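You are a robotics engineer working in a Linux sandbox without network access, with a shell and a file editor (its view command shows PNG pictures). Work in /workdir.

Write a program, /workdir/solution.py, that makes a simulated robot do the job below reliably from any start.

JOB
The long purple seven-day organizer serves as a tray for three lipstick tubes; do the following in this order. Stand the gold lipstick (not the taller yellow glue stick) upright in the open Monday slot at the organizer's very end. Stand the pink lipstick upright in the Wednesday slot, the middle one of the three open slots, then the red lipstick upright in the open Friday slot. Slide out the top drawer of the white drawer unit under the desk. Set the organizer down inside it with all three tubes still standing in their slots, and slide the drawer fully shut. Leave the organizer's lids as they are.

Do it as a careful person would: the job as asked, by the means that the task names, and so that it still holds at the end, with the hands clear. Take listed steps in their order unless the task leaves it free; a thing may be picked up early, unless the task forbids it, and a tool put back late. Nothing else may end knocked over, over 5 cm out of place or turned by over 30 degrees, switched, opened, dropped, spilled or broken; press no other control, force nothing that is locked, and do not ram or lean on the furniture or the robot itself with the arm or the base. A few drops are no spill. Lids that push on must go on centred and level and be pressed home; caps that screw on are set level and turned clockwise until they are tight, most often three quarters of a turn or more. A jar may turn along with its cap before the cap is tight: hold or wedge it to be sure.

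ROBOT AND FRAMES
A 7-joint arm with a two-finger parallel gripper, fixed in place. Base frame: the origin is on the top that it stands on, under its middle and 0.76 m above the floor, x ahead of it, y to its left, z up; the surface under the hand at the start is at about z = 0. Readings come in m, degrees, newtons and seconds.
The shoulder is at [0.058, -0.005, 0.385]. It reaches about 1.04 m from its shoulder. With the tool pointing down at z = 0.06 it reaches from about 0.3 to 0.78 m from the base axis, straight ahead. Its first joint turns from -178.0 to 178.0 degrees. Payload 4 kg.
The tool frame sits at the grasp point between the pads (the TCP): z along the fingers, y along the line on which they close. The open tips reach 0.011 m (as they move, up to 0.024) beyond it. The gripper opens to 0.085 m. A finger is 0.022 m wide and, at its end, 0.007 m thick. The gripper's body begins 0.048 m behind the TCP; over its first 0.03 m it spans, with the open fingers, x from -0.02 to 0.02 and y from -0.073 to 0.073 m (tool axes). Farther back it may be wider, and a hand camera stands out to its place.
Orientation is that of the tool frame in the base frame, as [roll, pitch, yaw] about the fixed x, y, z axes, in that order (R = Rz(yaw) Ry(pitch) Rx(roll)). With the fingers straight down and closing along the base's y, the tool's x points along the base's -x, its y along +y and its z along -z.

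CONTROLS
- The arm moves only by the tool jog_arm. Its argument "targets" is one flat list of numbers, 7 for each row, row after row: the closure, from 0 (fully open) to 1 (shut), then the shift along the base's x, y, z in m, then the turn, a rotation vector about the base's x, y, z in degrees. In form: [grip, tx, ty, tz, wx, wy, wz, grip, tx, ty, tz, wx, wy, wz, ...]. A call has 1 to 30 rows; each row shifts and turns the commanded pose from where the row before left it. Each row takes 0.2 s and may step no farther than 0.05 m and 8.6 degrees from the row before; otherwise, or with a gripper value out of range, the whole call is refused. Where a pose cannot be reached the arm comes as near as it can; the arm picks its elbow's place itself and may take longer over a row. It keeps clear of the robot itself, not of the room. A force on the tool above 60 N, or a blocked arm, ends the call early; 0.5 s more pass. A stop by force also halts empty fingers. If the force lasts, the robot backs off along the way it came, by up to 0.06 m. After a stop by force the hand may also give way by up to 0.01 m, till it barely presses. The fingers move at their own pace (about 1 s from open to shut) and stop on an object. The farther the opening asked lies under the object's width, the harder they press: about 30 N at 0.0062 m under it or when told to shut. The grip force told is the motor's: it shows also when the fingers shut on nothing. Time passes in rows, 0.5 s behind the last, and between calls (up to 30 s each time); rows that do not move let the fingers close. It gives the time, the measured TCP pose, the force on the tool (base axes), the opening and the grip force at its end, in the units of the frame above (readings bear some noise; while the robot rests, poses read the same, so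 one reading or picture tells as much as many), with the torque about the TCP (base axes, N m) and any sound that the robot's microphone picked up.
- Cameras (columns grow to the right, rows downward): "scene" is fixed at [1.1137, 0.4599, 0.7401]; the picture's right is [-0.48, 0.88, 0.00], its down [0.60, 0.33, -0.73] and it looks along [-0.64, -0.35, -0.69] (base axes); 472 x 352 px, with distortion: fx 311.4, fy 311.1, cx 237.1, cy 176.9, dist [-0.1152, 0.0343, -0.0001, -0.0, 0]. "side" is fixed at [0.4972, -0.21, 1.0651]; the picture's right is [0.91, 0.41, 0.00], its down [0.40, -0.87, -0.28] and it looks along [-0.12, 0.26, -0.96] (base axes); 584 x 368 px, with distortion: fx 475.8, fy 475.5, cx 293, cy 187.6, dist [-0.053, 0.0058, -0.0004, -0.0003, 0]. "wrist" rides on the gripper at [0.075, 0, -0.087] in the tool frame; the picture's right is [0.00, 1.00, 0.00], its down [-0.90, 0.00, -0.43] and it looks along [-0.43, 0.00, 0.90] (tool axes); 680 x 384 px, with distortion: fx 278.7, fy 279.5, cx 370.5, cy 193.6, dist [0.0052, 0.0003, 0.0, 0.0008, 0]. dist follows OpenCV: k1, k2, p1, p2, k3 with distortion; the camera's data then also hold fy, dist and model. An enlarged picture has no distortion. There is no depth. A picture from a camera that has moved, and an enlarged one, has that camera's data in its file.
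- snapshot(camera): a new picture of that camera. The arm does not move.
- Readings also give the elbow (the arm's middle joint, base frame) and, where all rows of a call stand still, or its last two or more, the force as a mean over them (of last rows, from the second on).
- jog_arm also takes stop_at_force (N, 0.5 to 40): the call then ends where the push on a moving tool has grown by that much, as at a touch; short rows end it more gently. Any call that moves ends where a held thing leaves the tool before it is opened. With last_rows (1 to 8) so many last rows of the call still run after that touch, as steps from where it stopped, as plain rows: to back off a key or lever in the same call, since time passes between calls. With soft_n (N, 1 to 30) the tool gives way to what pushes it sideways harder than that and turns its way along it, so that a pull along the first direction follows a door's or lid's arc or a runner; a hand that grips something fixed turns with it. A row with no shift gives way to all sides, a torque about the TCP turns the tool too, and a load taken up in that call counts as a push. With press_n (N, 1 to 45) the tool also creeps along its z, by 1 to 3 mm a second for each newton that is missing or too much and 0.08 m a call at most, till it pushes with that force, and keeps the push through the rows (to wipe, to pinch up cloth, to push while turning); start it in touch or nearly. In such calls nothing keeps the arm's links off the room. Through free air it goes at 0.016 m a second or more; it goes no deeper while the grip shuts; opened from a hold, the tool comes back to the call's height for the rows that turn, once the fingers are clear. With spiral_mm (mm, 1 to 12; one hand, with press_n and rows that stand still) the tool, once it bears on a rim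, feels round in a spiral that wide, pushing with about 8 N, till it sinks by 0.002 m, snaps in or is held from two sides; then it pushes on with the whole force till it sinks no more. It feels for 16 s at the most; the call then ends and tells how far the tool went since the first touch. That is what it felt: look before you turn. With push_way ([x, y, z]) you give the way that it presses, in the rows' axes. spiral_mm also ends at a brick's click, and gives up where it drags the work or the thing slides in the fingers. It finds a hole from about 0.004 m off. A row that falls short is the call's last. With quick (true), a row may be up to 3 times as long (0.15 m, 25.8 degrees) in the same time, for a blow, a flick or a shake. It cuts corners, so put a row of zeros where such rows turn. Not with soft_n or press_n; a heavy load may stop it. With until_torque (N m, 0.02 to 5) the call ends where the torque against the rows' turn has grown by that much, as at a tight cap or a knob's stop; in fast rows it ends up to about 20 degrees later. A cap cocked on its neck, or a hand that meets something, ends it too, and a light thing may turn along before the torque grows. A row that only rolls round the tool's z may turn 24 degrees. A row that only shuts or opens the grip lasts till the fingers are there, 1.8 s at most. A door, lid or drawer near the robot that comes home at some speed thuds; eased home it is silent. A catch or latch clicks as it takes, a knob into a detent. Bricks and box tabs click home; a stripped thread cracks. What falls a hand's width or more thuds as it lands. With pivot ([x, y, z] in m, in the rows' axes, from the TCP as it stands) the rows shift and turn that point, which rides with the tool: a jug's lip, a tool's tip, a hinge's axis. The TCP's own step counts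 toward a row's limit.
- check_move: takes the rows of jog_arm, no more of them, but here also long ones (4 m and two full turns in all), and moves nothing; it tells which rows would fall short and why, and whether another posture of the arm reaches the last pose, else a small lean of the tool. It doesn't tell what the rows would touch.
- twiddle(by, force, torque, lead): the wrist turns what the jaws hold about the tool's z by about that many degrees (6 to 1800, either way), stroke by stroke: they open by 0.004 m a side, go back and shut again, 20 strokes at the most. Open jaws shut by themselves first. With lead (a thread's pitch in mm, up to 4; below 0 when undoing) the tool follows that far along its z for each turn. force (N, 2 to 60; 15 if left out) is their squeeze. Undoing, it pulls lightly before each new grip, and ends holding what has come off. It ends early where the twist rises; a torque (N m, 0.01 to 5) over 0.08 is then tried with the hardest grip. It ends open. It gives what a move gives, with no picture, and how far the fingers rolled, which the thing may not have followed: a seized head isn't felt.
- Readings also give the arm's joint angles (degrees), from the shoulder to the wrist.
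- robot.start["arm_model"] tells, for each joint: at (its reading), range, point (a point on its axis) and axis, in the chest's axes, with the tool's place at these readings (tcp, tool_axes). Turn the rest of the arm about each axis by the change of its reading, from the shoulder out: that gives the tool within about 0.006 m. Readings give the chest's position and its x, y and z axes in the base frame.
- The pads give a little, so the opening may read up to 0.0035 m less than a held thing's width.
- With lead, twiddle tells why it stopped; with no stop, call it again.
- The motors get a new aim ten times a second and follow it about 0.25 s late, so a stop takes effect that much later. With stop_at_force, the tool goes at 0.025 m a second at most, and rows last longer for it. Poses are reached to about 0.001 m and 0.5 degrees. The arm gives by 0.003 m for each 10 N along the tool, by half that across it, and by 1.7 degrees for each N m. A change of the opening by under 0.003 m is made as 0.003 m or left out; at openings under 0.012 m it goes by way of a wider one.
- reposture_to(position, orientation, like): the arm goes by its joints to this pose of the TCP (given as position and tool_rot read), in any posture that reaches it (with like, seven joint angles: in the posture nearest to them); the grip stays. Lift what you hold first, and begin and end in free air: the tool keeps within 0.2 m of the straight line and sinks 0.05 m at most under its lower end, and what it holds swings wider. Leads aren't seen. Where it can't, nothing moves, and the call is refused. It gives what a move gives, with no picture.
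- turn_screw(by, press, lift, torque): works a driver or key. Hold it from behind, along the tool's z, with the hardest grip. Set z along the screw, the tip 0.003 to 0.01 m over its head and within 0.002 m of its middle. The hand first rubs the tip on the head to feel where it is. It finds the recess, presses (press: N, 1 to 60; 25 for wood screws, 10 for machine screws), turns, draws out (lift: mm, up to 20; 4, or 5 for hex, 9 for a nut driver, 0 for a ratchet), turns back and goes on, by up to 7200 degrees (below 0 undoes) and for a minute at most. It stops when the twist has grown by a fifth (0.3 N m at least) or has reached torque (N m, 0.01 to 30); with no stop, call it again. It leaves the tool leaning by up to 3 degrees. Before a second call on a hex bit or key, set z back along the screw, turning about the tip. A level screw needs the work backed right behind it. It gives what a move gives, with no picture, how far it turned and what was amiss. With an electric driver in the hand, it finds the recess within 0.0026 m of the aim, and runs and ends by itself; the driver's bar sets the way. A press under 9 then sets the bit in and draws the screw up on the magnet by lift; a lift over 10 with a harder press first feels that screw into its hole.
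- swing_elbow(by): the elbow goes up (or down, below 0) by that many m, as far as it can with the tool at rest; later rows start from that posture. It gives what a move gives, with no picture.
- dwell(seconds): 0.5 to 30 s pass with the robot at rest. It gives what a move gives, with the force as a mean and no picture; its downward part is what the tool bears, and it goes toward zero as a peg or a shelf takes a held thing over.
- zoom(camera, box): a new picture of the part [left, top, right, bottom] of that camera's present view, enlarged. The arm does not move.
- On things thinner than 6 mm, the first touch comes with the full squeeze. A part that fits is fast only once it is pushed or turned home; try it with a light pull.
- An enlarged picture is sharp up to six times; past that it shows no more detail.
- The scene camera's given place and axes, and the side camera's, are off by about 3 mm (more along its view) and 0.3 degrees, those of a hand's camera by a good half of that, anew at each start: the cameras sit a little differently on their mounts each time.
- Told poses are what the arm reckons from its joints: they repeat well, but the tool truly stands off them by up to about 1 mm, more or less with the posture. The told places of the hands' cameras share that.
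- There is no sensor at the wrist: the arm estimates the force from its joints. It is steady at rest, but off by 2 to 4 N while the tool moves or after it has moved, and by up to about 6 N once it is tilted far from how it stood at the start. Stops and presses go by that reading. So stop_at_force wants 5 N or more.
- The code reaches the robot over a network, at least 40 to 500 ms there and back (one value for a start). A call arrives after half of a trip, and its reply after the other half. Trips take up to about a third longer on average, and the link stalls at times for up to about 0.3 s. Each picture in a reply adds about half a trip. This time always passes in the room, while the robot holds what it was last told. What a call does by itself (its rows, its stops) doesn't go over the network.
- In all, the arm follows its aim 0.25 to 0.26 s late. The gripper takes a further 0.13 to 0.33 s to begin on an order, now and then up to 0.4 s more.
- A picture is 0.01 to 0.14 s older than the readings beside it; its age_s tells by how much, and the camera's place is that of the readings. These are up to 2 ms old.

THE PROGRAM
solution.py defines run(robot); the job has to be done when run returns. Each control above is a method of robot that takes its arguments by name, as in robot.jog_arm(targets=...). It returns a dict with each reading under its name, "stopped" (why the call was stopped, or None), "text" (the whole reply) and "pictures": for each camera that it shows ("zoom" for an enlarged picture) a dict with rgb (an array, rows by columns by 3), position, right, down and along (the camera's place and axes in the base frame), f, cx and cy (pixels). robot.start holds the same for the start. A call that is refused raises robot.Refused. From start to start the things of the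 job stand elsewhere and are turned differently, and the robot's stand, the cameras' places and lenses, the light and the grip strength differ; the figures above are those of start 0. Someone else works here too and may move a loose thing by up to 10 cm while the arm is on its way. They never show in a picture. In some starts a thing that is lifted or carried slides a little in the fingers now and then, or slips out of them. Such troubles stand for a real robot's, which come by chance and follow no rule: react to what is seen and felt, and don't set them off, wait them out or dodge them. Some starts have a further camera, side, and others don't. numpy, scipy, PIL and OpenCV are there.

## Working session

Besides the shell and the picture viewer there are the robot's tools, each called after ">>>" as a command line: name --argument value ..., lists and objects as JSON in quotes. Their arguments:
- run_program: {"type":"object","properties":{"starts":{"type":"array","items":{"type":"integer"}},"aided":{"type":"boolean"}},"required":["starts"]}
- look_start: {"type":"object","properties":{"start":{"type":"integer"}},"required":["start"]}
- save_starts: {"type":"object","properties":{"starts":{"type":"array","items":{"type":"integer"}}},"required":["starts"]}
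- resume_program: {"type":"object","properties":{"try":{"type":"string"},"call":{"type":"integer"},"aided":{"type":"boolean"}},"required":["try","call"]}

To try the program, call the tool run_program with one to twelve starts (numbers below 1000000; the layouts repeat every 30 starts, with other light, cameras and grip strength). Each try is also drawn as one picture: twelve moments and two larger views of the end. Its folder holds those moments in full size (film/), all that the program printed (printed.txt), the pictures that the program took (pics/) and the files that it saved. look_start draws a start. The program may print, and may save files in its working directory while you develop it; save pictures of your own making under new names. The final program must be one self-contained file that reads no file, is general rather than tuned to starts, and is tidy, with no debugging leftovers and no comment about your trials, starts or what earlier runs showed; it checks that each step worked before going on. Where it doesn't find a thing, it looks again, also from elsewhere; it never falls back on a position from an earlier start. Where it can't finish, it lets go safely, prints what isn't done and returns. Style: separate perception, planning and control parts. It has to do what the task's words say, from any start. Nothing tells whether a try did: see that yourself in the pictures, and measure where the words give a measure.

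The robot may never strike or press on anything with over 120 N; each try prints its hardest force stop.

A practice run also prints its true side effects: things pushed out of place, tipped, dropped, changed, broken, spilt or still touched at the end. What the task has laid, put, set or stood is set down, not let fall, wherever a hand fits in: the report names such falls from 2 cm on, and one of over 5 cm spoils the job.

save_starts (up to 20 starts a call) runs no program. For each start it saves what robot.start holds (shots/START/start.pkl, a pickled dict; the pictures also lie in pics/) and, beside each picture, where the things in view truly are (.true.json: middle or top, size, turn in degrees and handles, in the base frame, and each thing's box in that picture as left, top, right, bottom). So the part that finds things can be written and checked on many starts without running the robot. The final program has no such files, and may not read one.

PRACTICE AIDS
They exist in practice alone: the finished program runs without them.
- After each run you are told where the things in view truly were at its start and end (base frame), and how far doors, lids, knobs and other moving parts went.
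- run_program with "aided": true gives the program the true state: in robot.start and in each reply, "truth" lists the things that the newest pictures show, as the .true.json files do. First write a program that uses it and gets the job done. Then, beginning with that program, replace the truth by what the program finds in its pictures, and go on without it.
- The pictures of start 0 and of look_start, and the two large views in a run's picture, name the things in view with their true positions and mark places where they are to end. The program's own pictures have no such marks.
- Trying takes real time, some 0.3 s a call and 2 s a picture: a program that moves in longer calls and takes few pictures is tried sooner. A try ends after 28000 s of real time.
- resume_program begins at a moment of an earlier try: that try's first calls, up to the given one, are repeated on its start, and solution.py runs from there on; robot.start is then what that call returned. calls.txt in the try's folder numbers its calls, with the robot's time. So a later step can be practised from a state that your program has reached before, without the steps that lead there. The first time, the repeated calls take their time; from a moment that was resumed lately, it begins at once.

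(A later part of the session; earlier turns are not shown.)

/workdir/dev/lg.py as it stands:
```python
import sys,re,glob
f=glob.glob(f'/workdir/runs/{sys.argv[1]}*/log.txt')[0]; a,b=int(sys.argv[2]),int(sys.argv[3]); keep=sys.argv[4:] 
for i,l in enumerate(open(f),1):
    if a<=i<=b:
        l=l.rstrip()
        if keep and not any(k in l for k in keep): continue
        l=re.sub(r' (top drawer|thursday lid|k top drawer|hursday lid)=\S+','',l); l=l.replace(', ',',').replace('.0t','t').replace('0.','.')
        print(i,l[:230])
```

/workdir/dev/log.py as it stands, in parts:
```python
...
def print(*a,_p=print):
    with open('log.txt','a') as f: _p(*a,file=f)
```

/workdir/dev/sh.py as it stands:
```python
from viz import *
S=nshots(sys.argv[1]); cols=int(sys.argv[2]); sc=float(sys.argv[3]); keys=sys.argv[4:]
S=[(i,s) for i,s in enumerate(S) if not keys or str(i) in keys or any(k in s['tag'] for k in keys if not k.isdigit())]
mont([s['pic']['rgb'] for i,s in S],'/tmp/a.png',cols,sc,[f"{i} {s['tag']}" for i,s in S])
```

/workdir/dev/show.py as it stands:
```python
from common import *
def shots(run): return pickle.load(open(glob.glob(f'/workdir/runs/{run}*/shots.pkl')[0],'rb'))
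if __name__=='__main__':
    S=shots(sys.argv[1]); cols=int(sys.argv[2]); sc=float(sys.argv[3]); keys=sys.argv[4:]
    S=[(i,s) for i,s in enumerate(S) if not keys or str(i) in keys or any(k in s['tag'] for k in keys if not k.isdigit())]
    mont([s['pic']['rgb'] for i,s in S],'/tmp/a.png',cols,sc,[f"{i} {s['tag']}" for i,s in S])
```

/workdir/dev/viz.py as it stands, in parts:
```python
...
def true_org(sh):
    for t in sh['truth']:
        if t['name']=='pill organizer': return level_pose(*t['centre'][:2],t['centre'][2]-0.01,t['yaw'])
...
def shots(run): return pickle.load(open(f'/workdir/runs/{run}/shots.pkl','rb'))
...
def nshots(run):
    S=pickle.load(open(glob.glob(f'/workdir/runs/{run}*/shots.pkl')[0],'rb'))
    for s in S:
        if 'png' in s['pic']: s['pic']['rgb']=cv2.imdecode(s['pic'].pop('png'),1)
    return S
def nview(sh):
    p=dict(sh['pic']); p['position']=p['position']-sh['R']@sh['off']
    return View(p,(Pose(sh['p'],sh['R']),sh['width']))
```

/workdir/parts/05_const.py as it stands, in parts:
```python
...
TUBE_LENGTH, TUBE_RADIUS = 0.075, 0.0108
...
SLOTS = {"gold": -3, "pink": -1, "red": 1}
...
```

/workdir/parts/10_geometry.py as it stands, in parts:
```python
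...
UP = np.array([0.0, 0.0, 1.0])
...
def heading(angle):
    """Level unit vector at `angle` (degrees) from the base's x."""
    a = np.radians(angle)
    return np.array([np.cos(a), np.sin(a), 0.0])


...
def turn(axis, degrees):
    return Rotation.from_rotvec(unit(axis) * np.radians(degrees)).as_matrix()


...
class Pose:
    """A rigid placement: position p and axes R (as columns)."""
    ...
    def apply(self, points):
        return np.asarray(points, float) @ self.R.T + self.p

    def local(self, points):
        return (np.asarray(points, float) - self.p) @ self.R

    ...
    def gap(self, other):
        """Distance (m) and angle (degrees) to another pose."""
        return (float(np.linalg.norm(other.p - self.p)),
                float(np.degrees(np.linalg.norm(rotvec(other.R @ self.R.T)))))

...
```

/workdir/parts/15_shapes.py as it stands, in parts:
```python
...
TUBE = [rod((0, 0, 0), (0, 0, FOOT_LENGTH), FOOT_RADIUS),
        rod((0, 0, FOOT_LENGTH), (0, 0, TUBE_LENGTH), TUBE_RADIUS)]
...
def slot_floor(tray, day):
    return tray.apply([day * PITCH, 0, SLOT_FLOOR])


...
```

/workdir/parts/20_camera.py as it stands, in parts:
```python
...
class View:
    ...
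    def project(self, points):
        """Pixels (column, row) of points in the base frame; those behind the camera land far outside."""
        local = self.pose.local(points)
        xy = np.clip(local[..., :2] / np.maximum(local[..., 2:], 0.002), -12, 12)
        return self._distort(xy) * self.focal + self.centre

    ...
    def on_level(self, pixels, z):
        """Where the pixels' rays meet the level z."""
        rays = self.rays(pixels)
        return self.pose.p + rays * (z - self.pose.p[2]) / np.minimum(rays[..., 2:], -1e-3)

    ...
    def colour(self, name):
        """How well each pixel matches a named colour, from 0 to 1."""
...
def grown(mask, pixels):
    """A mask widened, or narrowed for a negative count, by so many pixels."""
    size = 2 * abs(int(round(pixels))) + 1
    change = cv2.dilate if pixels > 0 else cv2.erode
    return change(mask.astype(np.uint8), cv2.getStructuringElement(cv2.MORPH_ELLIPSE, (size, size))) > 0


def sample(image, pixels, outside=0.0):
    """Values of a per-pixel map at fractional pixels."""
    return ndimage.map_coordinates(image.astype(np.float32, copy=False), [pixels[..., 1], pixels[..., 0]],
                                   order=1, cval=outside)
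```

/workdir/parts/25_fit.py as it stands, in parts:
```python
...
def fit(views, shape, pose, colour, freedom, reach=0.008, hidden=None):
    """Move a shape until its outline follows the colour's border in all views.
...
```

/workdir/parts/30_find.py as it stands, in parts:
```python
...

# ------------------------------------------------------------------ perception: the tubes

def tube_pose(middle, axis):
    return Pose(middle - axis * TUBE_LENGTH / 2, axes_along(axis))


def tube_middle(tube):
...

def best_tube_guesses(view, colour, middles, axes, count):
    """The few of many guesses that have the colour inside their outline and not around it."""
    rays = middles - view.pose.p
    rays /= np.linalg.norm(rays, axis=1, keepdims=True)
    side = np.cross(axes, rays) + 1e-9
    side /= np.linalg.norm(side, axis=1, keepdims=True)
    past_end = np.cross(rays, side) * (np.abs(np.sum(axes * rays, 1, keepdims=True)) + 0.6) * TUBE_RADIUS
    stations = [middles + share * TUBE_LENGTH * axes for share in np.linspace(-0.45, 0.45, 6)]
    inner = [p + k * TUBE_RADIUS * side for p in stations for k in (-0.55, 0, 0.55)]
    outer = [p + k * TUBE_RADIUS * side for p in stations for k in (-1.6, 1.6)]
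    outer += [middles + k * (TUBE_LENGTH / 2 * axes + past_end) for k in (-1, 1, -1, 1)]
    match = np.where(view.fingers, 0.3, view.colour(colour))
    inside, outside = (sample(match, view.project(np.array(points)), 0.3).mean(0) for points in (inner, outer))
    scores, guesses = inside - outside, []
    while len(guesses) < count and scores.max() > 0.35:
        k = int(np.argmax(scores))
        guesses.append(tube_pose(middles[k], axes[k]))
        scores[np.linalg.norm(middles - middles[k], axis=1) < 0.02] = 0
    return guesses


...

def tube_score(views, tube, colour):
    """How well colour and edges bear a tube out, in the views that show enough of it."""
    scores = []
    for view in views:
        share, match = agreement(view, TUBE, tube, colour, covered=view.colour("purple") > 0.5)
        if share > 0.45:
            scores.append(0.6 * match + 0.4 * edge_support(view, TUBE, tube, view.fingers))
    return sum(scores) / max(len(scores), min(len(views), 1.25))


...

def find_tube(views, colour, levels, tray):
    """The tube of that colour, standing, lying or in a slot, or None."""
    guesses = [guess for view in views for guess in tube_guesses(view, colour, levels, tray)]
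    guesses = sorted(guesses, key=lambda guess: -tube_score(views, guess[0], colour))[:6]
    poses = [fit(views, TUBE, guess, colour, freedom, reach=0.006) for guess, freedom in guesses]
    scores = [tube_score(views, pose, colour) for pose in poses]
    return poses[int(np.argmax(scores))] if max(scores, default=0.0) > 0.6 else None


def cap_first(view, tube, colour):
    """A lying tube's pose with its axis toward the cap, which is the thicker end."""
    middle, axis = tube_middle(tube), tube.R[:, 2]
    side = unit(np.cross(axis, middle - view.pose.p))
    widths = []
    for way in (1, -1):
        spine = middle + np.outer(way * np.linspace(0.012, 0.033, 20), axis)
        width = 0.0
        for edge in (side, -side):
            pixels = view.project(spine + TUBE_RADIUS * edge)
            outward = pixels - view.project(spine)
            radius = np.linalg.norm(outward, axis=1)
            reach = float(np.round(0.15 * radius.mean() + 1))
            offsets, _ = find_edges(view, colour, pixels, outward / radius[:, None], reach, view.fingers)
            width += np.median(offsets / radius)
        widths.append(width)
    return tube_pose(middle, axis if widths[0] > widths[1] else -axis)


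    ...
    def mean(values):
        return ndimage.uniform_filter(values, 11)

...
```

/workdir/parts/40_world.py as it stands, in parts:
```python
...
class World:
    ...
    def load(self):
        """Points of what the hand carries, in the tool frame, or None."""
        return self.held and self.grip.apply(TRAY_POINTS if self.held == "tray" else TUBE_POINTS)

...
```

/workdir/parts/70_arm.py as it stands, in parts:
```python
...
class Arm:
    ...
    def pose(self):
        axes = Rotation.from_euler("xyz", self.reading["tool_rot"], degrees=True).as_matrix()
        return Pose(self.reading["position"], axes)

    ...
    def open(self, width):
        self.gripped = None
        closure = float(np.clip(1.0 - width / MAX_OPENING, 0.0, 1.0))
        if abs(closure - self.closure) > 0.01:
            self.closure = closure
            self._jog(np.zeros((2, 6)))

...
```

```bash
cd /workdir && grep -n "##" runs/018_start2/log.txt; python3 dev/lg.py 018_start2 106 275 find_tube held_tube PIC insert aside unreach "##" cap_first release | awk '{sub(/ pill.*/,""); sub(/lips\[.50[0-9],.07[0-9],.037\][^ ]* lips[^ ]* /,""); print}' | cut -c1-150 | head -110
```

```text
107:## FAULT (('take_tube', 'red', 3), 'drop', -60, 30, -0.015)
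108:## Trouble: the fingers have lost what they held
198:## Trouble: the red tube does not go into its slot
411:## The job is done.
412:## UNUSED [(('travel<set_tray_down', 'tray', 3), 'drop')]
107 ## FAULT (('take_tube','red',3),'drop',-60,30,-.015)
108 ## Trouble: the fingers have lost what they held
116   PIC 20  TRUE lips[.424,.052,.011]y43t90
127   PIC 21  TRUE lips[.424,.052,.011]y43t90
129   PIC 22  TRUE lips[.424,.052,.011]y43t90
131   PIC 23  TRUE lips[.424,.052,.011]y43t90
133     find_tube ['red'] ([453.7,21.3,1.8] y.0 t9.0) .5s
137   PIC 24  TRUE lips[.424,.052,.011]y43t90
138   PIC 25  TRUE lips[.424,.052,.011]y43t90
140   PIC 26  TRUE lips[.424,.052,.011]y43t90
141   PIC 27  TRUE lips[.424,.052,.011]y43t90
142     find_tube ['red'] ([452.2,21.4,1.8] y.0 t9.0) .7s
143     cap_first ['red'] ([401.6,76.9,9.4] y-47.3 t87.6) .0s
147   PIC 28  TRUE lips[.424,.052,.011]y43t90
148     find_tube ['red'] ([453.1,21.1,1.8] y.0 t9.0) .2s
153   PIC 29  TRUE lips[.424,.053,.05]y44t90
154     held_tube ['red'] ([414.6,62.9,27.8] y-47.0 t56.4) .1s
155 242 hover_over_slot<insert_tube 7 [.439,.0363,.1652] [180,43,-47] F [-2,-1,-1] w .0217 28 [-10,53,4,88,-26,79,-19]
156 249 hover_over_slot<insert_tube 27 [.6348,.0763,.1649] [-180,-14,118] F [-2,0,0] w .0217 28 [-15,60,-36,66,20,67,102]
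157 250 hover_over_slot<insert_tube 3 [.6326,.0769,.1451] [-180,-14,118] F [-1,1,0] w .0217 27 [-15,61,-36,68,20,64,102]
158   PIC 30  TRUE lips[.632,.079,.117]y164t33
159     held_tube ['red'] ([626.0,89.0,91.5] y118.2 t.3) .1s
161 254 hover_over_slot<insert_tube 7 [.6317,.0772,.0921] [180,-14,118] F [-1,0,0] w .0217 27 [-15,66,-34,69,22,59,102]
162   PIC 31  TRUE lips[.631,.08,.063]y164t33
163     held_tube ['red'] ([625.2,89.2,36.5] y118.2 t.2) .1s
165 256 insert_tube<seat_tube 4 [.6315,.0776,.0839] [180,-14,118] F [-1,-1,0] w .0217 27 [-14,66,-34,69,22,58,102]
166 258 insert_tube<seat_tube 23 [.6311,.0777,.0825] [-180,-14,118] F [-2,0,1] w .0217 27 [-14,66,-34,69,22,58,102] ['stopped in row 5: the force on t
167   PIC 32  TRUE lips[.63,.08,.054]y165t34
169 262 insert_tube<seat_tube 8 [.6316,.0782,.1323] [180,-14,118] F [-1,0,-2] w .0217 27 [-15,62,-35,68,20,62,102]
170 264 hover_over_slot<insert_tube 3 [.6311,.0779,.1502] [180,-14,118] F [-2,0,-1] w .0217 27 [-15,61,-36,68,20,64,102]
171 266 hover_over_slot<insert_tube 5 [.629,.0761,.1483] [-180,-14,103] F [-1,0,-1] w .0217 28 [-16,58,-33,73,16,57,90]
172   PIC 33  TRUE lips[.628,.079,.12]y150t34
173     held_tube ['red'] ([625.4,9.5,96.0] y103.2 t1.7) .1s
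175 269 hover_over_slot<insert_tube 7 [.628,.0755,.091] [-180,-14,103] F [-1,0,0] w .0217 27 [-15,63,-31,74,18,52,90]
176   PIC 34  TRUE lips[.628,.078,.062]y150t34
177     held_tube ['red'] ([624.4,89.9,38.7] y103.2 t1.7) .1s
179 272 insert_tube<seat_tube 4 [.629,.0748,.08] [-180,-14,103] F [-1,0,0] w .0217 28 [-15,64,-31,74,18,51,90]
180 276 insert_tube<seat_tube 23 [.6291,.0754,.0612] [-180,-14,103] F [-1,0,1] w .0217 27 [-15,66,-30,74,19,49,90] ['stopped in row 12: the force on t
181   PIC 35  TRUE lips[.629,.078,.033]y150t34
183 279 insert_tube<seat_tube 8 [.6292,.0753,.1113] [-180,-14,103] F [-2,0,-1] w .0217 27 [-15,61,-32,74,18,54,90]
184 281 hover_over_slot<insert_tube 4 [.6292,.0748,.1463] [-180,-14,103] F [-2,0,-1] w .0217 27 [-16,58,-33,73,17,57,90]
185 283 hover_over_slot<insert_tube 5 [.6296,.0885,.1458] [180,-14,118] F [-1,0,-1] w .0217 27 [-14,61,-36,68,20,63,101]
186   PIC 36  TRUE lips[.629,.091,.117]y164t34
187     held_tube ['red'] ([622.7,101.6,94.5] y117.9 t1.7) .1s
189 287 hover_over_slot<insert_tube 7 [.6302,.0874,.0902] [180,-14,118] F [-1,0,-1] w .0217 27 [-14,66,-34,69,21,58,101]
190   PIC 37  TRUE lips[.629,.09,.062]y164t34
191     held_tube ['red'] ([623.3,10.5,37.9] y117.9 t1.7) .1s
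193 289 insert_tube<seat_tube 4 [.6299,.0875,.0814] [-180,-14,118] F [-2,0,1] w .0217 27 [-13,66,-34,69,22,57,101]
194 293 insert_tube<seat_tube 23 [.6304,.0874,.0611] [-180,-14,118] F [-1,0,0] w .0217 27 [-13,68,-33,69,22,55,102] ['stopped in row 12: the force on 
195   PIC 38  TRUE lips[.503,.08,.037]y99t0 lips[.564,.095,.037]y-66t0 lips[.629,.09,.033]y165t35
197 296 insert_tube<seat_tube 8 [.6299,.0872,.1115] [-180,-14,118] F [-1,0,-1] w .0217 27 [-14,64,-35,69,21,60,101]
198 ## Trouble: the red tube does not go into its slot
199 304 set_tube_aside<let_go 19 [.5555,-.0317,.1107] [180,-14,-2] F [0,0,-1] w .0217 28 [-1,43,4,111,-14,13,15]
200 305 set_tube_aside<let_go 3 [.5551,-.032,.0926] [-180,-14,-2] F [0,0,0] w .0217 27 [-3,45,2,112,-14,10,16]
201   PIC 39  TRUE lips[.503,.08,.037]y99t0 lips[.564,.095,.037]y-66t0 lips[.558,-.032,.064]y45t34
202     held_tube ['red'] ([57.0,-32.3,41.3] y-2.0 t1.8) .1s
203 308 set_tube_aside<let_go 5 [.5556,-.0318,.0713] [-180,-14,-2] F [-1,0,0] w .0217 27 [-4,48,1,112,-14,7,16]
204 311 set_tube_aside<let_go 23 [.5555,-.0315,.0604] [-180,-14,-2] F [0,1,1] w .0217 27 [-4,50,1,112,-14,5,16] ['stopped in row 9: the force on the t
205 312 release_tube<set_tube_aside 2 [.5552,-.0315,.0604] [-180,-14,-2] F [0,0,1] w .0344 0 [-4,50,1,112,-14,5,16]
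206 314 release_tube<set_tube_aside 4 [.5551,-.0318,.0566] [-180,-14,-2] F [-1,0,1] w .0344 0 [-4,50,0,112,-14,5,16]
207 316 release_tube<set_tube_aside 7 [.555,-.0321,.0918] [-180,-14,-2] F [-1,0,0] w .0344 0 [-3,45,2,112,-14,9,15]
208   PIC 40  TRUE lips[.503,.08,.037]y99t0 lips[.564,.095,.037]y-66t0 lips[.56,-.031,.011]y88t90
210 319 release_tube<set_tube_aside 5 [.555,-.0318,.1266] [-180,-14,-2] F [-1,0,-2] w .0344 0 [-2,40,4,112,-13,14,15]
217   PIC 41  TRUE lips[.503,.08,.037]y99t0 lips[.564,.095,.037]y-66t0 lips[.56,-.031,.011]y88t90
224   PIC 42  TRUE lips[.503,.08,.037]y99t0 lips[.564,.095,.037]y-66t0 lips[.56,-.031,.011]y88t90
225     find_tube ['red'] ([526.7,-3.6,1.8] y.0 t9.0) .2s
228   PIC 43  TRUE lips[.503,.08,.037]y99t0 lips[.564,.095,.037]y-66t0 lips[.56,-.031,.011]y88t90
229   PIC 44  TRUE lips[.503,.08,.037]y99t0 lips[.564,.095,.037]y-66t0 lips[.56,-.031,.011]y88t90
231   PIC 45  TRUE lips[.503,.08,.037]y99t0 lips[.564,.095,.037]y-66t0 lips[.56,-.031,.011]y88t90
232   PIC 46  TRUE lips[.503,.08,.037]y99t0 lips[.564,.095,.037]y-66t0 lips[.56,-.031,.011]y88t90
233     find_tube ['red'] ([526.8,-3.6,1.8] y.0 t9.0) .8s
234     cap_first ['red'] ([526.7,-3.5,1.5] y-1.9 t89.7) .0s
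238   PIC 47  TRUE lips[.503,.08,.037]y99t0 lips[.564,.095,.037]y-66t0 lips[.56,-.031,.011]y88t90
239     find_tube ['red'] ([527.2,-3.3,1.8] y.0 t9.0) .3s
244   PIC 48  TRUE lips[.503,.08,.037]y99t0 lips[.564,.095,.037]y-66t0 lips[.56,-.031,.05]y88t90
245     held_tube ['red'] ([527.2,-3.0,5.1] y96.9 t9.0) .1s
246 374 set_tube_aside<seat_tube 3 [.5796,-.0315,.0927] [180,30,-2] F [-1,1,-2] w .0217 27 [-6,73,-10,47,9,91,-3]
247 378 set_tube_aside<seat_tube 15 [.6499,-.0005,.0912] [179,-60,-2] F [-1,-1,-2] w .0217 27 [13,67,14,126,-2,-70,-15]
248   PIC 49  TRUE lips[.564,.095,.037]y-66t0 lips[.668,-.002,.071]y40t1
249     held_tube ['red'] ([668.3,-1.6,35.5] y-1.9 t.2) .1s
250 380 set_tube_aside<seat_tube 4 [.6498,-.0007,.0749] [179,-60,-2] F [-1,0,-1] w .0217 27 [13,70,14,124,-2,-72,-16]
251 384 set_tube_aside<seat_tube 23 [.6498,-.0005,.0521] [180,-60,-2] F [0,0,1] w .0217 27 [13,74,13,122,-4,-74,-16] ['stopped in row 14: the force on
252 386 release_tube<set_tube_aside 2 [.6498,-.0004,.052] [179,-60,-2] F [0,0,0] w .0335 0 [13,74,13,122,-4,-74,-16]
253 388 release_tube<set_tube_aside 4 [.6496,-.0005,.0484] [179,-60,-2] F [0,-1,0] w .0335 0 [13,74,13,122,-4,-74,-16]
254 390 release_tube<set_tube_aside 7 [.6488,-.0009,.0826] [179,-60,-2] F [0,-1,-2] w .0335 0 [13,69,14,125,-3,-72,-15]
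255   PIC 50  TRUE lips[.564,.095,.037]y-66t0 lips[.668,-.002,.033]y40t0
257 392 release_tube<set_tube_aside 5 [.6491,-.0009,.1178] [179,-60,-2] F [0,-1,-2] w .0335 0 [13,63,14,128,-1,-69,-15]
260   PIC 51  TRUE lips[.503,.08,.037]y99t0 lips[.564,.095,.037]y-66t0 lips[.668,-.002,.033]y40t0
261     find_tube ['red'] ([668.3,-1.6,.0] y.0 t.0) .2s
266   PIC 52  TRUE lips[.564,.095,.037]y-66t0 lips[.667,-.002,.072]y40t0
267     held_tube ['red'] ([665.7,-1.8,38.8] y-.0 t1.8) .1s
268 412 hover_over_slot<insert_tube 5 [.6676,-.0018,.1532] [180,0,0] F [0,0,-2] w .0217 27 [-4,55,-8,68,8,58,-5]
269 416 hover_over_slot<insert_tube 13 [.6237,.1104,.1512] [180,0,-75] F [0,0,-1] w .0217 27 [17,51,12,77,-11,53,-78]
270   PIC 53  TRUE lips[.503,.08,.037]y99t0 lips[.564,.095,.037]y-66t0 lips[.623,.111,.124]y-34t0
271     held_tube ['red'] ([623.5,111.2,9.7] y-74.6 t.3) .1s
273 419 hover_over_slot<insert_tube 7 [.6213,.1124,.0969] [180,0,-75] F [0,0,0] w .0217 28 [17,55,11,79,-12,47,-77]
274   PIC 54  TRUE lips[.503,.08,.037]y99t0 lips[.564,.095,.037]y-66t0 lips[.621,.113,.07]y-34t0
275     held_tube ['red'] ([621.1,113.2,36.4] y-74.5 t.3) .1s
```

```bash
cd /workdir/dev && python3 sh.py 018_start2 2 1 29 30 45 48 >/dev/null; cp /tmp/a.png /tmp/b.png; grep -n "##" ../runs/018_start4/log.txt | head -4; python3 lg.py 018_start4 88 150 PIC find_tube "##" in_slot held| cut -c1-170
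```

```text
35:## FAULT (('take_tube', 'gold', 3), 'drop')
36:## Trouble: the fingers have lost what they held
115:## FAULT (('hover_over_slot', 'pink', 1), 'drop')
116:## Trouble: the fingers have lost what they held
90   PIC 15  TRUE lips[.707,.096,.037]y-95t0 lips[.6,-.06,.033]y0t0 lips[.42,.04,.033]y0t0 pill[.624,.055,.01]y-153t0
95   PIC 16  TRUE lips[.707,.096,.037]y-95t0 lips[.6,-.06,.033]y0t0 lips[.42,.04,.033]y0t0 pill[.624,.055,.01]y-153t0
97     tube_in_slot ['gold'] ([707.6,97.4,3.8] y-152.8 t.0) .1s
101   PIC 17  TRUE lips[.707,.096,.037]y-95t0 lips[.6,-.06,.033]y0t0 lips[.42,.04,.033]y0t0 pill[.624,.055,.01]y-153t0
102     find_tube ['pink'] ([599.7,-6.1,.0] y.0 t.0) .2s
107   PIC 18  TRUE lips[.707,.096,.037]y-95t0 lips[.6,-.06,.063]y0t0 lips[.42,.04,.033]y0t0 pill[.624,.055,.01]y-153t0
108     held_tube ['pink'] ([599.4,-59.9,3.2] y-.5 t.5) .1s
111   PIC 19  TRUE lips[.707,.096,.037]y-95t0 lips[.651,.069,.101]y-60t1 lips[.42,.04,.033]y0t0 pill[.624,.055,.01]y-153t0
112     held_tube ['pink'] ([651.0,7.0,68.1] y-6.1 t.6) .1s
115 ## FAULT (('hover_over_slot','pink',1),'drop')
116 ## Trouble: the fingers have lost what they held
124   PIC 20  TRUE lips[.718,.099,.037]y-86t30 lips[.663,.081,.035]y-68t67 lips[.42,.04,.033]y0t0 pill[.624,.055,.01]y-153t0
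126     tube_in_slot ['gold'] None .0s
127     tube_in_slot ['pink'] None .0s
134   PIC 21  TRUE lips[.718,.099,.037]y-86t30 lips[.663,.081,.035]y-68t67 lips[.42,.04,.033]y0t0 pill[.624,.055,.01]y-153t0
136   PIC 22  TRUE lips[.718,.099,.037]y-86t30 lips[.663,.081,.035]y-68t67 lips[.42,.04,.033]y0t0 pill[.624,.055,.01]y-153t0
138   PIC 23  TRUE lips[.718,.099,.037]y-86t30 lips[.663,.081,.035]y-68t67 lips[.42,.04,.033]y0t0 pill[.624,.055,.01]y-153t0
140     find_tube ['gold'] ([705.0,95.8,4.0] y3.2 t26.3) .6s
141     find_tube ['pink'] ([638.8,63.4,1.8] y.0 t9.0) .6s
142     find_tube ['red'] ([421.8,4.2,-.0] y.0 t.0) .3s
146   PIC 24  TRUE lips[.718,.099,.037]y-86t30 lips[.663,.081,.035]y-68t67 lips[.42,.04,.033]y0t0 pill[.624,.055,.01]y-153t0
147   PIC 25  TRUE lips[.718,.099,.037]y-86t30 lips[.663,.081,.035]y-68t67 lips[.42,.04,.033]y0t0 pill[.624,.055,.01]y-153t0
```

View /tmp/b.png

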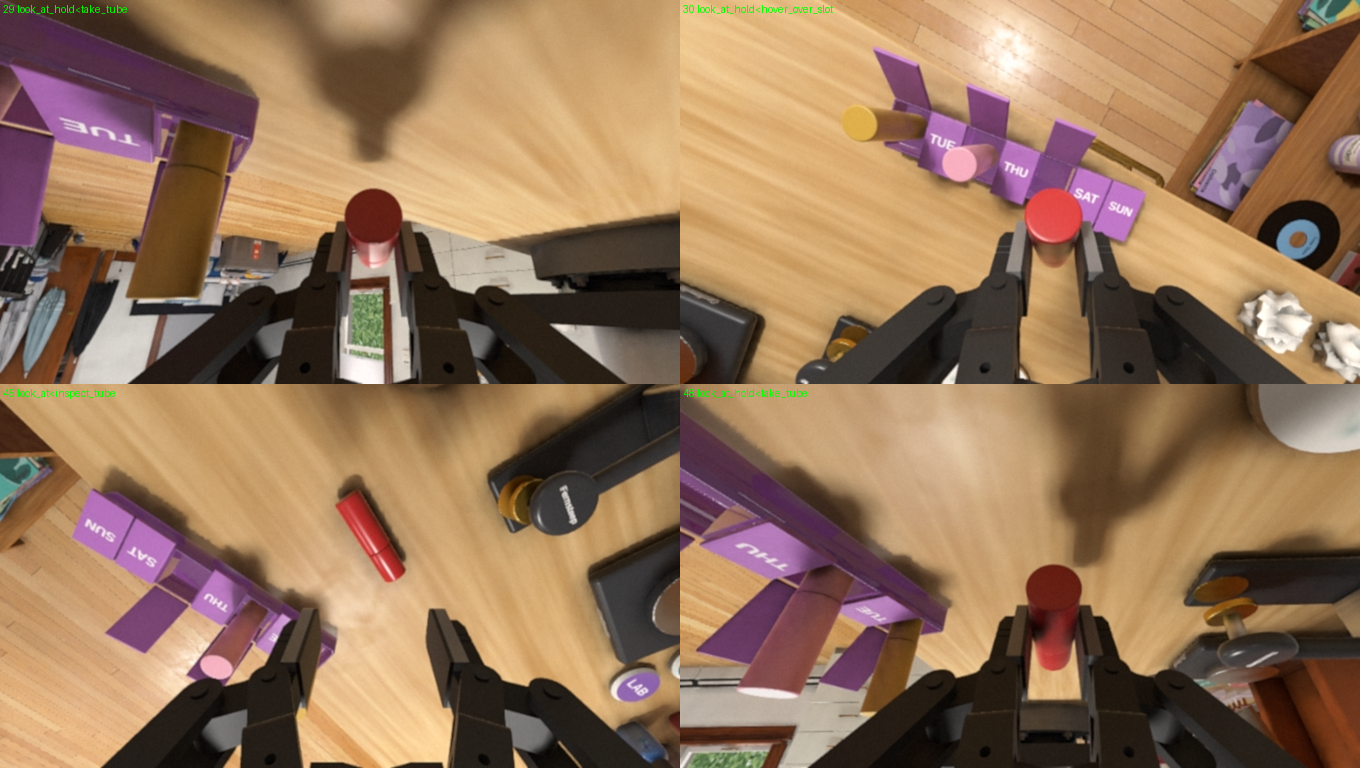

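```bash
cd /workdir/dev && cat > s1.py <<'P'
from viz import *
for run in sorted(glob.glob('/workdir/runs/01[0-9]_*')):
    if not os.path.exists(run+'/shots.pkl'): continue
    S=pickle.load(open(run+'/shots.pkl','rb')); out=[]
    for i,s in enumerate(S):
        if s['tag'].startswith(('look_at_hold','insert_tube')) and s['truth']:
            T=[t for t in s['truth'] if t['name']=='lipstick']
            if not T: continue
            tool=Pose(s['p'],s['R']); t=min(T,key=lambda t:np.linalg.norm(t['centre']-tool.p)); l=tool.local(t['centre'])
            if s['tag'].endswith('take_tube'): out.append('|')
            out.append(f"{l[2]*1e3-25:.0f}"+(f"/x{l[0]*1e3:.0f}" if abs(l[0])>0.003 else ''))
    print(os.path.basename(run),' '.join(out)[:200])
P
python3 s1.py
```

```text
010_start1 
010_start14 
010_start17 
010_start21 
010_start23 
010_start25 
010_start6 
010_start8 
012_start1 | -0/x5 -1/x4 -1/x5 -1/x5 | -1 0 0 -0 | -0 -0 0 0
012_start21 | 0 -1 1 0 | -0 -0 -0 -0 | -0 -0 -1 -0
012_start3 | 0 0 1 1 1 1 0 0 1 1 0 | -10 -7 -8 -7 | -0 -0 0 -0 | 0 0 0 1
012_start6 | -0/x4 0/x4 -0/x4 -0 | 1 1 1 1 | 2 1 2 1
016_start21 | -0 -1 -1 -0 | -0 0 0 -0 | 0 0 1 1
016_start31 | -1/x3 -1/x4 -1/x3 -1/x4 | 1 1 0 0 | 0 0 -1 -0
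016_start38 | -0 0 -1 -0 | -0 0 0 -0 | -2 -1 -1 -1
016_start45 | -0 -1 -1 -1 | 0 0 -0 0 | 0 -1 -1 -0
018_start0 | -11/x-12 -10/x-14 | -10/x14 -10/x14 | -11/x14 -11/x14 | -11/x15 -11/x15 | -10/x15 -9/x15 | -10/x14 -9/x14 | -10/x14 -10/x14 | -8/x15 -8/x14 | -10/x14 -9/x15 | -10/x14 -11/x15 | -10/x14 -11/x14 | -10
018_start1 | -1/x4 -0/x4 -0/x4 0/x4 | 0/x3 | 1/x-8 -1/x-7 | 0 -1 1 0 | -0 -0 0 -0
018_start2 | -1 -0 -1 -1 | 1 0 1 1 | 4/x-4 3/x-5 4/x-4 3/x-4 3/x-4 4/x-5 3/x-4 4/x-4 3/x-4 3/x-4 3/x-4 | 1/x-7 1/x-8 | 0 2 2 2
018_start4 | 0/x4 -1/x4 -0/x4 -0/x5 | 10 35
018_start9 | -1 0 -0 -0 | -0 1 1 0 -0 | 1 1 1 1
```

```bash
cd /workdir/dev && python3 lg.py 018_start4 148 260 find_tube "##" "hover_over_tube" unreach | cut -c1-120 | head -40; python3 sh.py 018_start4 3 0.8 20 24 25 27 28 33 >/dev/null
```

```text
153     find_tube ['gold'] ([701.6,92.2,7.9] y29.9 t3.5) .7s
154 216 hover_over_tube<take_tube 2 [.711,.1062,.161] [180,0,-22] F [1,0,0] w .0336 0 [10,61,2,51,-1,68,-31]
155 217 hover_over_tube<take_tube 2 [.711,.106,.1811] [180,0,-22] F [0,-1,0] w .0336 0 [10,60,2,50,-1,70,-31]
156 219 hover_over_tube<take_tube 8 [.7202,.1028,.1799] [174,-14,17] F [-1,0,2] w .0336 0 [8,51,-4,72,11,42,-1]
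157 221 hover_over_tube<take_tube 4 [.7193,.1027,.1194] [174,-15,17] F [0,-1,2] w .0336 0 [9,56,-3,75,12,34,-3]
159     find_tube ['gold'] ([725.9,102.9,.0] y.0 t.0) .2s
160 224 hover_over_tube<take_tube 2 [.7193,.1025,.1197] [174,-15,17] F [0,-1,2] w .0503 0 [9,56,-3,75,12,34,-3]
161 227 hover_over_tube<take_tube 11 [.7259,.1024,.1187] [180,0,75] F [-1,0,0] w .0503 0 [2,68,-22,47,22,68,57]
163     find_tube ['gold'] ([701.9,9.4,6.0] y3.2 t3.5) .3s
174     find_tube ['gold'] ([702.1,91.5,7.8] y29.9 t3.7) .7s
175 241 hover_over_tube<take_tube 2 [.7099,.1019,.1603] [-180,0,-22] F [0,1,1] w .0405 0 [7,61,-4,52,4,67,-33]
176 242 hover_over_tube<take_tube 2 [.7101,.1019,.1814] [-180,0,-22] F [0,1,0] w .0405 0 [7,60,-4,51,3,70,-33]
177 245 hover_over_tube<take_tube 8 [.7197,.1028,.18] [174,-15,18] F [-1,0,1] w .0405 0 [6,51,-9,73,17,42,-5]
178 246 hover_over_tube<take_tube 4 [.7195,.102,.1193] [174,-15,17] F [-2,-1,1] w .0405 0 [7,56,-7,75,17,35,-7]
180     find_tube ['gold'] ([736.3,108.0,.0] y.0 t.0) .3s
181 250 hover_over_tube<take_tube 2 [.7197,.1018,.1198] [174,-15,17] F [-2,-1,1] w .0336 0 [7,56,-7,75,17,35,-7]
182 253 hover_over_tube<take_tube 14 [.7362,.1076,.1185] [180,0,105] F [1,0,1] w .0336 0 [0,72,-33,42,33,72,83]
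184     find_tube ['gold'] ([702.7,9.0,5.8] y3.0 t29.2) .3s
185 ## Trouble: the gold tube does not stay in one place
204     find_tube ['gold'] ([701.5,92.2,6.6] y3.3 t3.5) .5s
205 288 hover_over_tube<take_tube 2 [.7091,.103,.1819] [180,0,-22] F [1,0,0] w .0336 0 [9,60,1,50,-1,70,-30]
206 290 hover_over_tube<take_tube 8 [.7201,.1028,.1805] [174,-15,17] F [0,0,1] w .0336 0 [8,51,-4,73,11,41,-1]
207 292 hover_over_tube<take_tube 4 [.7197,.1018,.1197] [174,-15,18] F [-1,0,1] w .0336 0 [8,56,-4,75,12,34,-2]
209     find_tube ['gold'] ([736.0,108.0,.0] y.0 t.0) .2s
210 297 hover_over_tube<take_tube 14 [.7368,.1082,.1183] [180,0,105] F [1,-1,0] w .0336 0 [1,71,-27,42,28,71,85]
212     find_tube ['gold'] ([702.7,9.5,6.6] y3.2 t3.7) .3s
222     find_tube ['gold'] ([702.0,91.9,8.9] y29.9 t3.7) .7s
223 311 hover_over_tube<take_tube 2 [.7104,.1021,.1822] [180,0,-22] F [0,0,0] w .0336 0 [7,60,-4,50,4,70,-33]
224 314 hover_over_tube<take_tube 8 [.7204,.1025,.1821] [174,-15,17] F [-1,-1,1] w .0336 0 [6,51,-9,73,17,42,-6]
225 315 hover_over_tube<take_tube 4 [.7195,.1024,.1196] [174,-15,17] F [-2,0,1] w .0336 0 [7,56,-7,75,18,36,-7]
227     find_tube ['gold'] None .3s
228 ## Trouble: the gold tube is not where it was
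250     find_tube ['gold'] ([705.8,96.0,3.7] y3.2 t25.8) .5s
251     find_tube ['pink'] ([636.2,61.9,1.8] y.0 t9.0) .5s
252     find_tube ['red'] ([422.7,4.6,-.0] y.0 t.0) .3s
```

View /tmp/a.png

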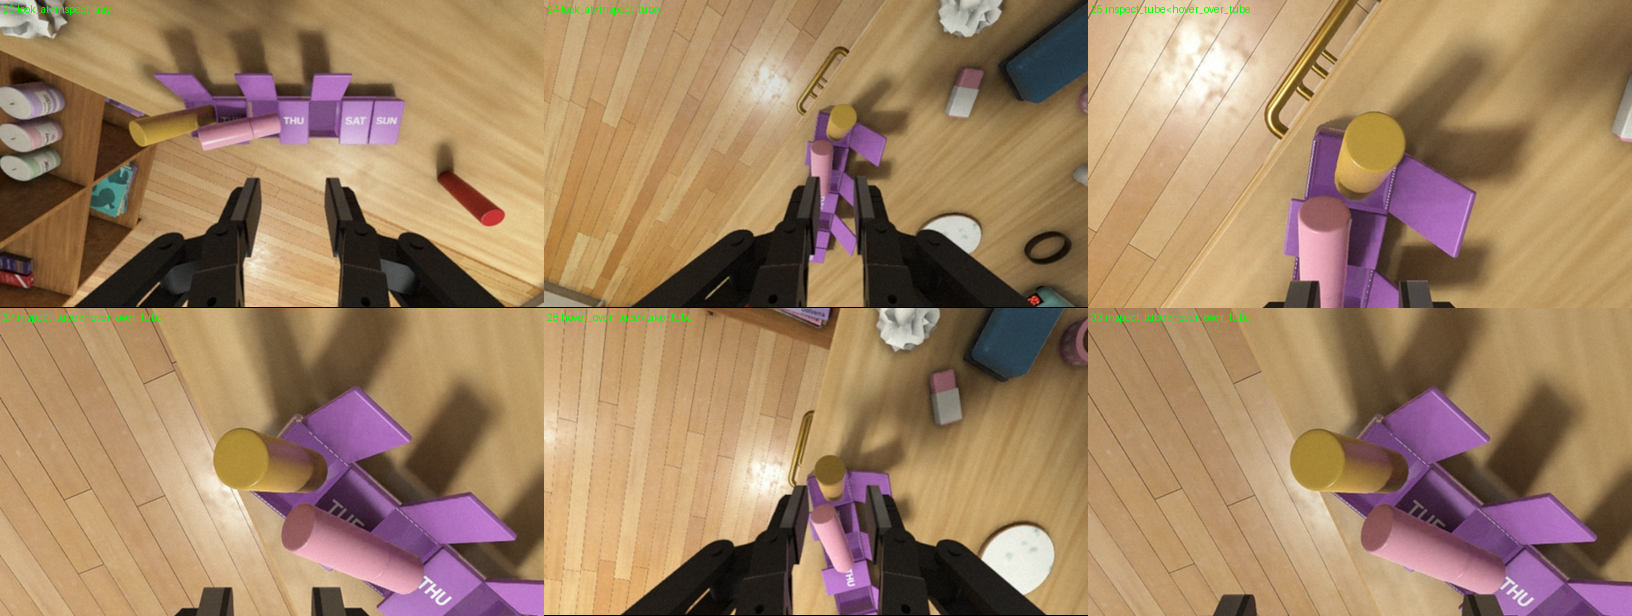

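```bash
cd /workdir && cp -r parts old/parts_017 && python3 - <<'P'
import re
def sub(f,a,b):
    s=open(f).read(); assert s.count(a)==1,(f,a[:60],s.count(a)); open(f,'w').write(s.replace(a,b))
f='parts/30_find.py'
s=open(f).read()
a=s.index('def best_tube_guesses'); b=s.index('def tube_score')
s=s[:a]+'''def tube_votes(view, colour, middles, axes):
    """For many guesses at once: how much more of the colour is inside their outline than around it."""
    rays = middles - view.pose.p
    rays /= np.linalg.norm(rays, axis=1, keepdims=True)
    side = np.cross(axes, rays) + 1e-9
    side /= np.linalg.norm(side, axis=1, keepdims=True)
    past_end = np.cross(rays, side) * (np.abs(np.sum(axes * rays, 1, keepdims=True)) + 0.6) * TUBE_RADIUS
    stations = [middles + share * TUBE_LENGTH * axes for share in np.linspace(-0.45, 0.45, 6)]
    inner = [p + k * TUBE_RADIUS * side for p in stations for k in (-0.55, 0, 0.55)]
    outer = [p + k * TUBE_RADIUS * side for p in stations for k in (-1.6, 1.6)]
    outer += [middles + k * (TUBE_LENGTH / 2 * axes + past_end) for k in (-1, 1, -1, 1)]
    match = np.where(view.fingers, 0.3, view.colour(colour))
    inside, outside = (sample(match, view.project(np.array(points)), 0.3).mean(0) for points in (inner, outer))
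    return inside - outside


def best_tube_guesses(views, colour, middles, axes, count):
    """The few best of all the ways to put a tube's middle at one of the points, along one of the axes."""
    middles, axes = np.tile(middles, (len(axes), 1)), np.repeat(axes, len(middles), 0)
    scores, guesses = np.mean([tube_votes(view, colour, middles, axes) for view in views], 0), []
    while len(guesses) < count and scores.max(initial=0.0) > 0.35:
        k = int(np.argmax(scores))
        guesses.append(tube_pose(middles[k], axes[k]))
        scores[np.linalg.norm(middles - middles[k], axis=1) < 0.02] = 0
    return guesses


def colour_seeds(view, colour):
    seeds = np.argwhere(grown(view.colour(colour) > 0.5, -1) & ~view.fingers)[:, ::-1]
    return seeds[::len(seeds) // 1500 + 1]


def resting_guesses(view, colour, levels, tray):
    """Likely poses of a tube that stands, lies or is upright in a slot, each with the freedom that it has."""
    seeds, guesses = colour_seeds(view, colour), []
    flat = [heading(angle) for angle in range(0, 180, 15)]
    for level in levels:
        stand = best_tube_guesses([view], colour, view.on_level(seeds, level + TUBE_LENGTH / 2), [UP], 3)
        lie = best_tube_guesses([view], colour, view.on_level(seeds, level + TUBE_RADIUS), flat, 2)
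        guesses += [(guess, STANDING) for guess in stand] + [(guess, LYING) for guess in lie]
    if tray:
        middles = np.array([slot_floor(tray, day) + TUBE_LENGTH / 2 * UP for day in SLOTS.values()])
        guesses += [(guess, STANDING) for guess in best_tube_guesses([view], colour, middles, [UP], 1)]
    return guesses


def leaning_guesses(views, colour, levels):
    """Likely poses of a tube that rests on other things at any slant. It takes two views to tell them."""
    heights = [level + height for level in levels for height in np.arange(0.012, 0.045, 0.006)]
    middles = np.vstack([view.on_level(colour_seeds(view, colour), z) for view in views for z in heights])
    middles = middles[sum(sample(view.colour(colour), view.project(middles)) for view in views) > len(views) - 0.5]
    middles = np.unique(np.round(middles / 0.006), axis=0) * 0.006
    axes = [turn(heading(way), tilt) @ UP for tilt in (22, 44, 66, 88) for way in range(0, 360, 20)]
    guesses = best_tube_guesses(views, colour, middles[::len(middles) // 600 + 1], axes, 2)
    return [(guess, LEANING) for guess in guesses]


'''+s[b:]
a=s.index('def find_tube'); b=s.index('def cap_first')
s=s[:a]+'''def find_tube(views, colour, levels, tray):
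    """The tube of that colour, or None. Plain ways to rest are preferred to a slant."""
    guesses = [guess for view in views for guess in resting_guesses(view, colour, levels, tray)]
    guesses = sorted(guesses, key=lambda guess: -tube_score(views, guess[0], colour))[:6]
    guesses += leaning_guesses(views, colour, levels) if len(views) > 1 else []
    poses = [fit(views, TUBE, guess, colour, freedom, reach=0.006) for guess, freedom in guesses]
    scores = [tube_score(views, pose, colour) - 0.06 * (guess[1] == LEANING) for pose, guess in zip(poses, guesses)]
    return poses[int(np.argmax(scores))] if max(scores, default=0.0) > 0.6 else None


def confirm_tube(view, colour, expected):
    """The tube's pose if the view shows it about where it is expected, else None."""
    tube = fit([view], TUBE, expected, colour, STANDING if expected.tilt < 50 else (0, 0.004, 0.004, 0, 0, 0), 0.006)
    return tube if tube_score([view], tube, colour) > 0.6 and tube.gap(expected)[0] < 0.007 else None


'''+s[b:]
s=s.replace('''# ------------------------------------------------------------------ perception: the tubes

''','''# ------------------------------------------------------------------ perception: the tubes

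STANDING, LYING, LEANING = (0.005, 0.005, 0, 0, 0, 0), (0, 0.008, 0.008, 10, 0, 0), (0.006, 0.006, 0.006, 12, 12, 0)


''')
open(f,'w').write(s)
P
cd dev && cat > t13.py <<'P'
from viz import *
import time,multiprocessing as mp
def truths(s):
    T=[t for t in s['truth'] if t['name']=='lipstick']; return T
def one(run):
    S=nshots(run); out=[]; i=0; groups=[]
    while i<len(S):
        t=S[i]['tag']
        if t.startswith('survey'): groups.append((i,[i,i+1,i+2],list(SLOTS))); i+=3
        elif t.startswith('look_at<inspect_tube') and i+3<len(S): groups.append((i,[i+1,i+3],None)); i+=4
        else: i+=1
    for i,idx,cols in groups[:14]:
        V=[nview(S[k]) for k in idx]; tray=true_org(S[idx[0]]); T=sum((truths(S[k]) for k in idx),[])
        if not T: continue
        if cols is None: cols=[c for c in SLOTS if np.mean([v.colour(c)[v.height//2-30:v.height//2+30,v.width//2-30:v.width//2+30].mean() for v in V])>0.15]
        row=[]
        for c in cols:
            t0=time.time(); p=find_tube(V,c,[0.0],tray); dt=time.time()-t0
            if p is None: row.append(f'{c} NONE'); continue
            if len(V)==2:
                p=fit(V,TUBE,p,c,(0.003,0.003,0.003,5,5,0),reach=0.003)
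                if p.tilt>50: p=cap_first(V[-1],p,c)
            m=p.apply([0,0,0.033]); t=min(T,key=lambda t:np.linalg.norm(m-t['centre']))
            row.append(f"{c} e{np.linalg.norm(m-t['centre'])*1e3:.0f} t{p.tilt:.0f}/{t['tilt']:.0f} s{tube_score(V,p,c):.2f}")
        out.append(f"{run[:12]} {i} {len(V)}v "+' | '.join(row)+f' {dt:.1f}s')
    return out
runs=[os.path.basename(r) for p in sys.argv[1:] for r in sorted(glob.glob(f'/workdir/runs/{p}*'))]
with mp.Pool(4) as P:
    for o in P.imap(one,runs): print('\n'.join(o))
P
nproc; time python3 t13.py 016 018 012
```

```text
2
016_start21 0 3v gold e2 t0/0 s0.90 | pink e2 t0/0 s0.99 | red e2 t0/0 s0.78 1.3s
016_start31 0 3v gold e2 t0/0 s0.94 | pink e2 t0/0 s0.99 | red e1 t0/0 s0.80 0.8s
016_start38 0 3v gold e1 t0/0 s0.89 | pink e1 t0/0 s0.96 | red e1 t0/0 s0.73 1.6s
016_start45 0 3v gold e2 t0/0 s0.96 | pink e1 t0/0 s0.98 | red e92 t0/0 s0.80 1.0s
018_start0 0 3v gold e1 t0/0 s0.91 | pink e1 t0/0 s0.96 | red e1 t0/0 s0.79 0.7s
018_start0 7 3v gold e1 t90/90 s0.85 | pink e2 t0/0 s0.96 | red e2 t0/0 s0.79 0.6s
018_start0 10 2v gold e2 t87/90 s0.82 2.5s
018_start0 18 2v gold e1 t90/90 s0.95 2.2s
018_start0 26 2v gold e3 t91/90 s0.84 2.4s
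018_start0 34 2v gold e3 t91/90 s0.84 2.4s
018_start0 42 2v gold e2 t91/90 s0.84 2.2s
018_start0 50 2v gold e1 t91/90 s0.88 2.3s
018_start0 58 2v gold e2 t89/90 s0.90 2.1s
018_start0 66 2v gold e1 t91/90 s0.89 2.2s
018_start0 74 2v gold e2 t91/90 s0.88 2.1s
018_start0 82 2v gold e1 t90/90 s0.89 2.2s
018_start0 90 2v gold e2 t91/90 s0.88 2.2s
018_start0 98 2v gold e1 t90/90 s0.88 2.4s
018_start1 0 3v gold e1 t0/0 s0.93 | pink e1 t0/0 s0.99 | red e2 t0/0 s0.79 1.0s
018_start1 14 3v gold e1 t0/0 s0.83 | pink e1 t90/90 s1.00 | red e1 t0/0 s0.79 1.1s
018_start1 17 2v pink e0 t91/90 s0.94 2.2s
018_start1 24 3v gold e1 t0/0 s0.82 | pink e9 t90/90 s0.98 | red e2 t0/0 s0.79 0.9s
018_start1 27 2v pink e1 t88/90 s0.94 2.2s
018_start2 0 3v gold e2 t0/0 s0.92 | pink e2 t0/0 s0.99 | red e3 t0/0 s0.88 1.4s
018_start2 21 3v gold e0 t0/0 s0.70 | pink e0 t0/0 s0.96 | red e10 t90/90 s0.97 1.9s
018_start2 24 2v red e1 t88/90 s0.97 2.4s
018_start2 43 2v red e1 t90/90 s0.94 2.2s
018_start4 0 3v gold e2 t0/0 s0.90 | pink e2 t0/0 s0.98 | red e3 t0/0 s0.71 0.8s
018_start4 7 3v gold e2 t0/0 s0.90 | pink e1 t0/0 s0.99 | red e3 t0/0 s0.71 0.9s
018_start4 21 3v gold e5 t0/30 s0.65 | pink e25 t90/67 s0.80 | red e23 t8/0 s0.80 0.9s
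018_start4 24 2v gold e1 t31/30 s0.81 1.9s
018_start4 30 2v gold e1 t30/30 s0.83 1.9s
018_start4 37 2v gold e1 t31/30 s0.81 | pink e0 t67/67 s0.96 2.2s
018_start4 43 2v gold e1 t31/30 s0.83 1.5s
018_start4 49 3v gold e4 t0/30 s0.63 | pink e25 t90/67 s0.80 | red e3 t0/0 s0.72 0.8s
018_start4 52 2v gold e1 t31/30 s0.81 1.6s
018_start4 58 3v gold e5 t0/30 s0.64 | pink e25 t90/67 s0.80 | red e3 t0/0 s0.72 0.5s
018_start4 61 2v gold e1 t31/30 s0.81 1.9s
018_start4 67 3v gold e5 t0/30 s0.65 | pink e25 t90/67 s0.81 | red e2 t0/0 s0.73 0.4s
018_start4 70 2v gold e1 t31/30 s0.81 1.8s
018_start4 76 2v gold e1 t30/30 s0.83 1.4s
018_start9 0 3v gold e2 t0/0 s0.88 | pink e2 t0/0 s0.94 | red e3 t0/0 s0.74 1.0s
018_start9 7 3v gold e1 t0/0 s0.88 | pink e1 t0/0 s0.95 | red e1 t0/0 s0.73 1.1s
012_start1 0 3v gold e1 t0/0 s0.94 | pink e1 t0/0 s0.99 | red e3 t0/0 s0.78 1.0s
012_start1 24 3v gold e0 t0/0 s0.82 | pink e1 t0/0 s0.93 | red NONE 1.4s
012_start1 27 3v gold e0 t0/0 s0.82 | pink e1 t0/0 s0.92 | red NONE 1.4s
012_start1 30 3v gold e0 t0/0 s0.82 | pink e1 t0/0 s0.93 | red NONE 0.8s
012_start1 33 3v gold e0 t0/0 s0.87 | pink e1 t0/0 s0.93 | red NONE 0.9s
012_start1 36 3v gold e1 t0/0 s0.87 | pink e2 t0/0 s0.94 | red NONE 0.6s
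012_start1 39 3v gold e1 t0/0 s0.89 | pink e2 t0/0 s0.93 | red NONE 0.8s
012_start1 43 3v gold e0 t0/0 s0.82 | pink e1 t0/0 s0.92 | red NONE 0.7s
012_start1 46 3v gold e0 t0/0 s0.83 | pink e1 t0/0 s0.92 | red NONE 0.7s
012_start1 49 3v gold e0 t0/0 s0.82 | pink e1 t0/0 s0.93 | red NONE 0.6s
012_start1 52 3v gold e4 t0/0 s0.86 | pink e2 t0/0 s0.92 | red NONE 0.9s
012_start1 55 3v gold e1 t0/0 s0.87 | pink e2 t0/0 s0.95 | red NONE 0.6s
012_start1 58 3v gold e1 t0/0 s0.88 | pink e2 t0/0 s0.94 | red NONE 0.9s
012_start1 62 3v gold e0 t0/0 s0.82 | pink e1 t0/0 s0.92 | red NONE 0.6s
012_start21 0 3v gold e2 t0/0 s0.89 | pink e2 t0/0 s0.99 | red e2 t0/0 s0.78 1.3s
012_start3 0 3v gold e2 t0/0 s0.92 | pink e1 t0/0 s0.98 | red e2 t0/0 s0.72 0.9s
012_start6 0 3v gold e1 t0/0 s0.91 | pink e0 t0/0 s0.98 | red e0 t0/0 s0.79 1.1s
real	1m11.727s
user	1m54.169s
sys	0m4.922s
```

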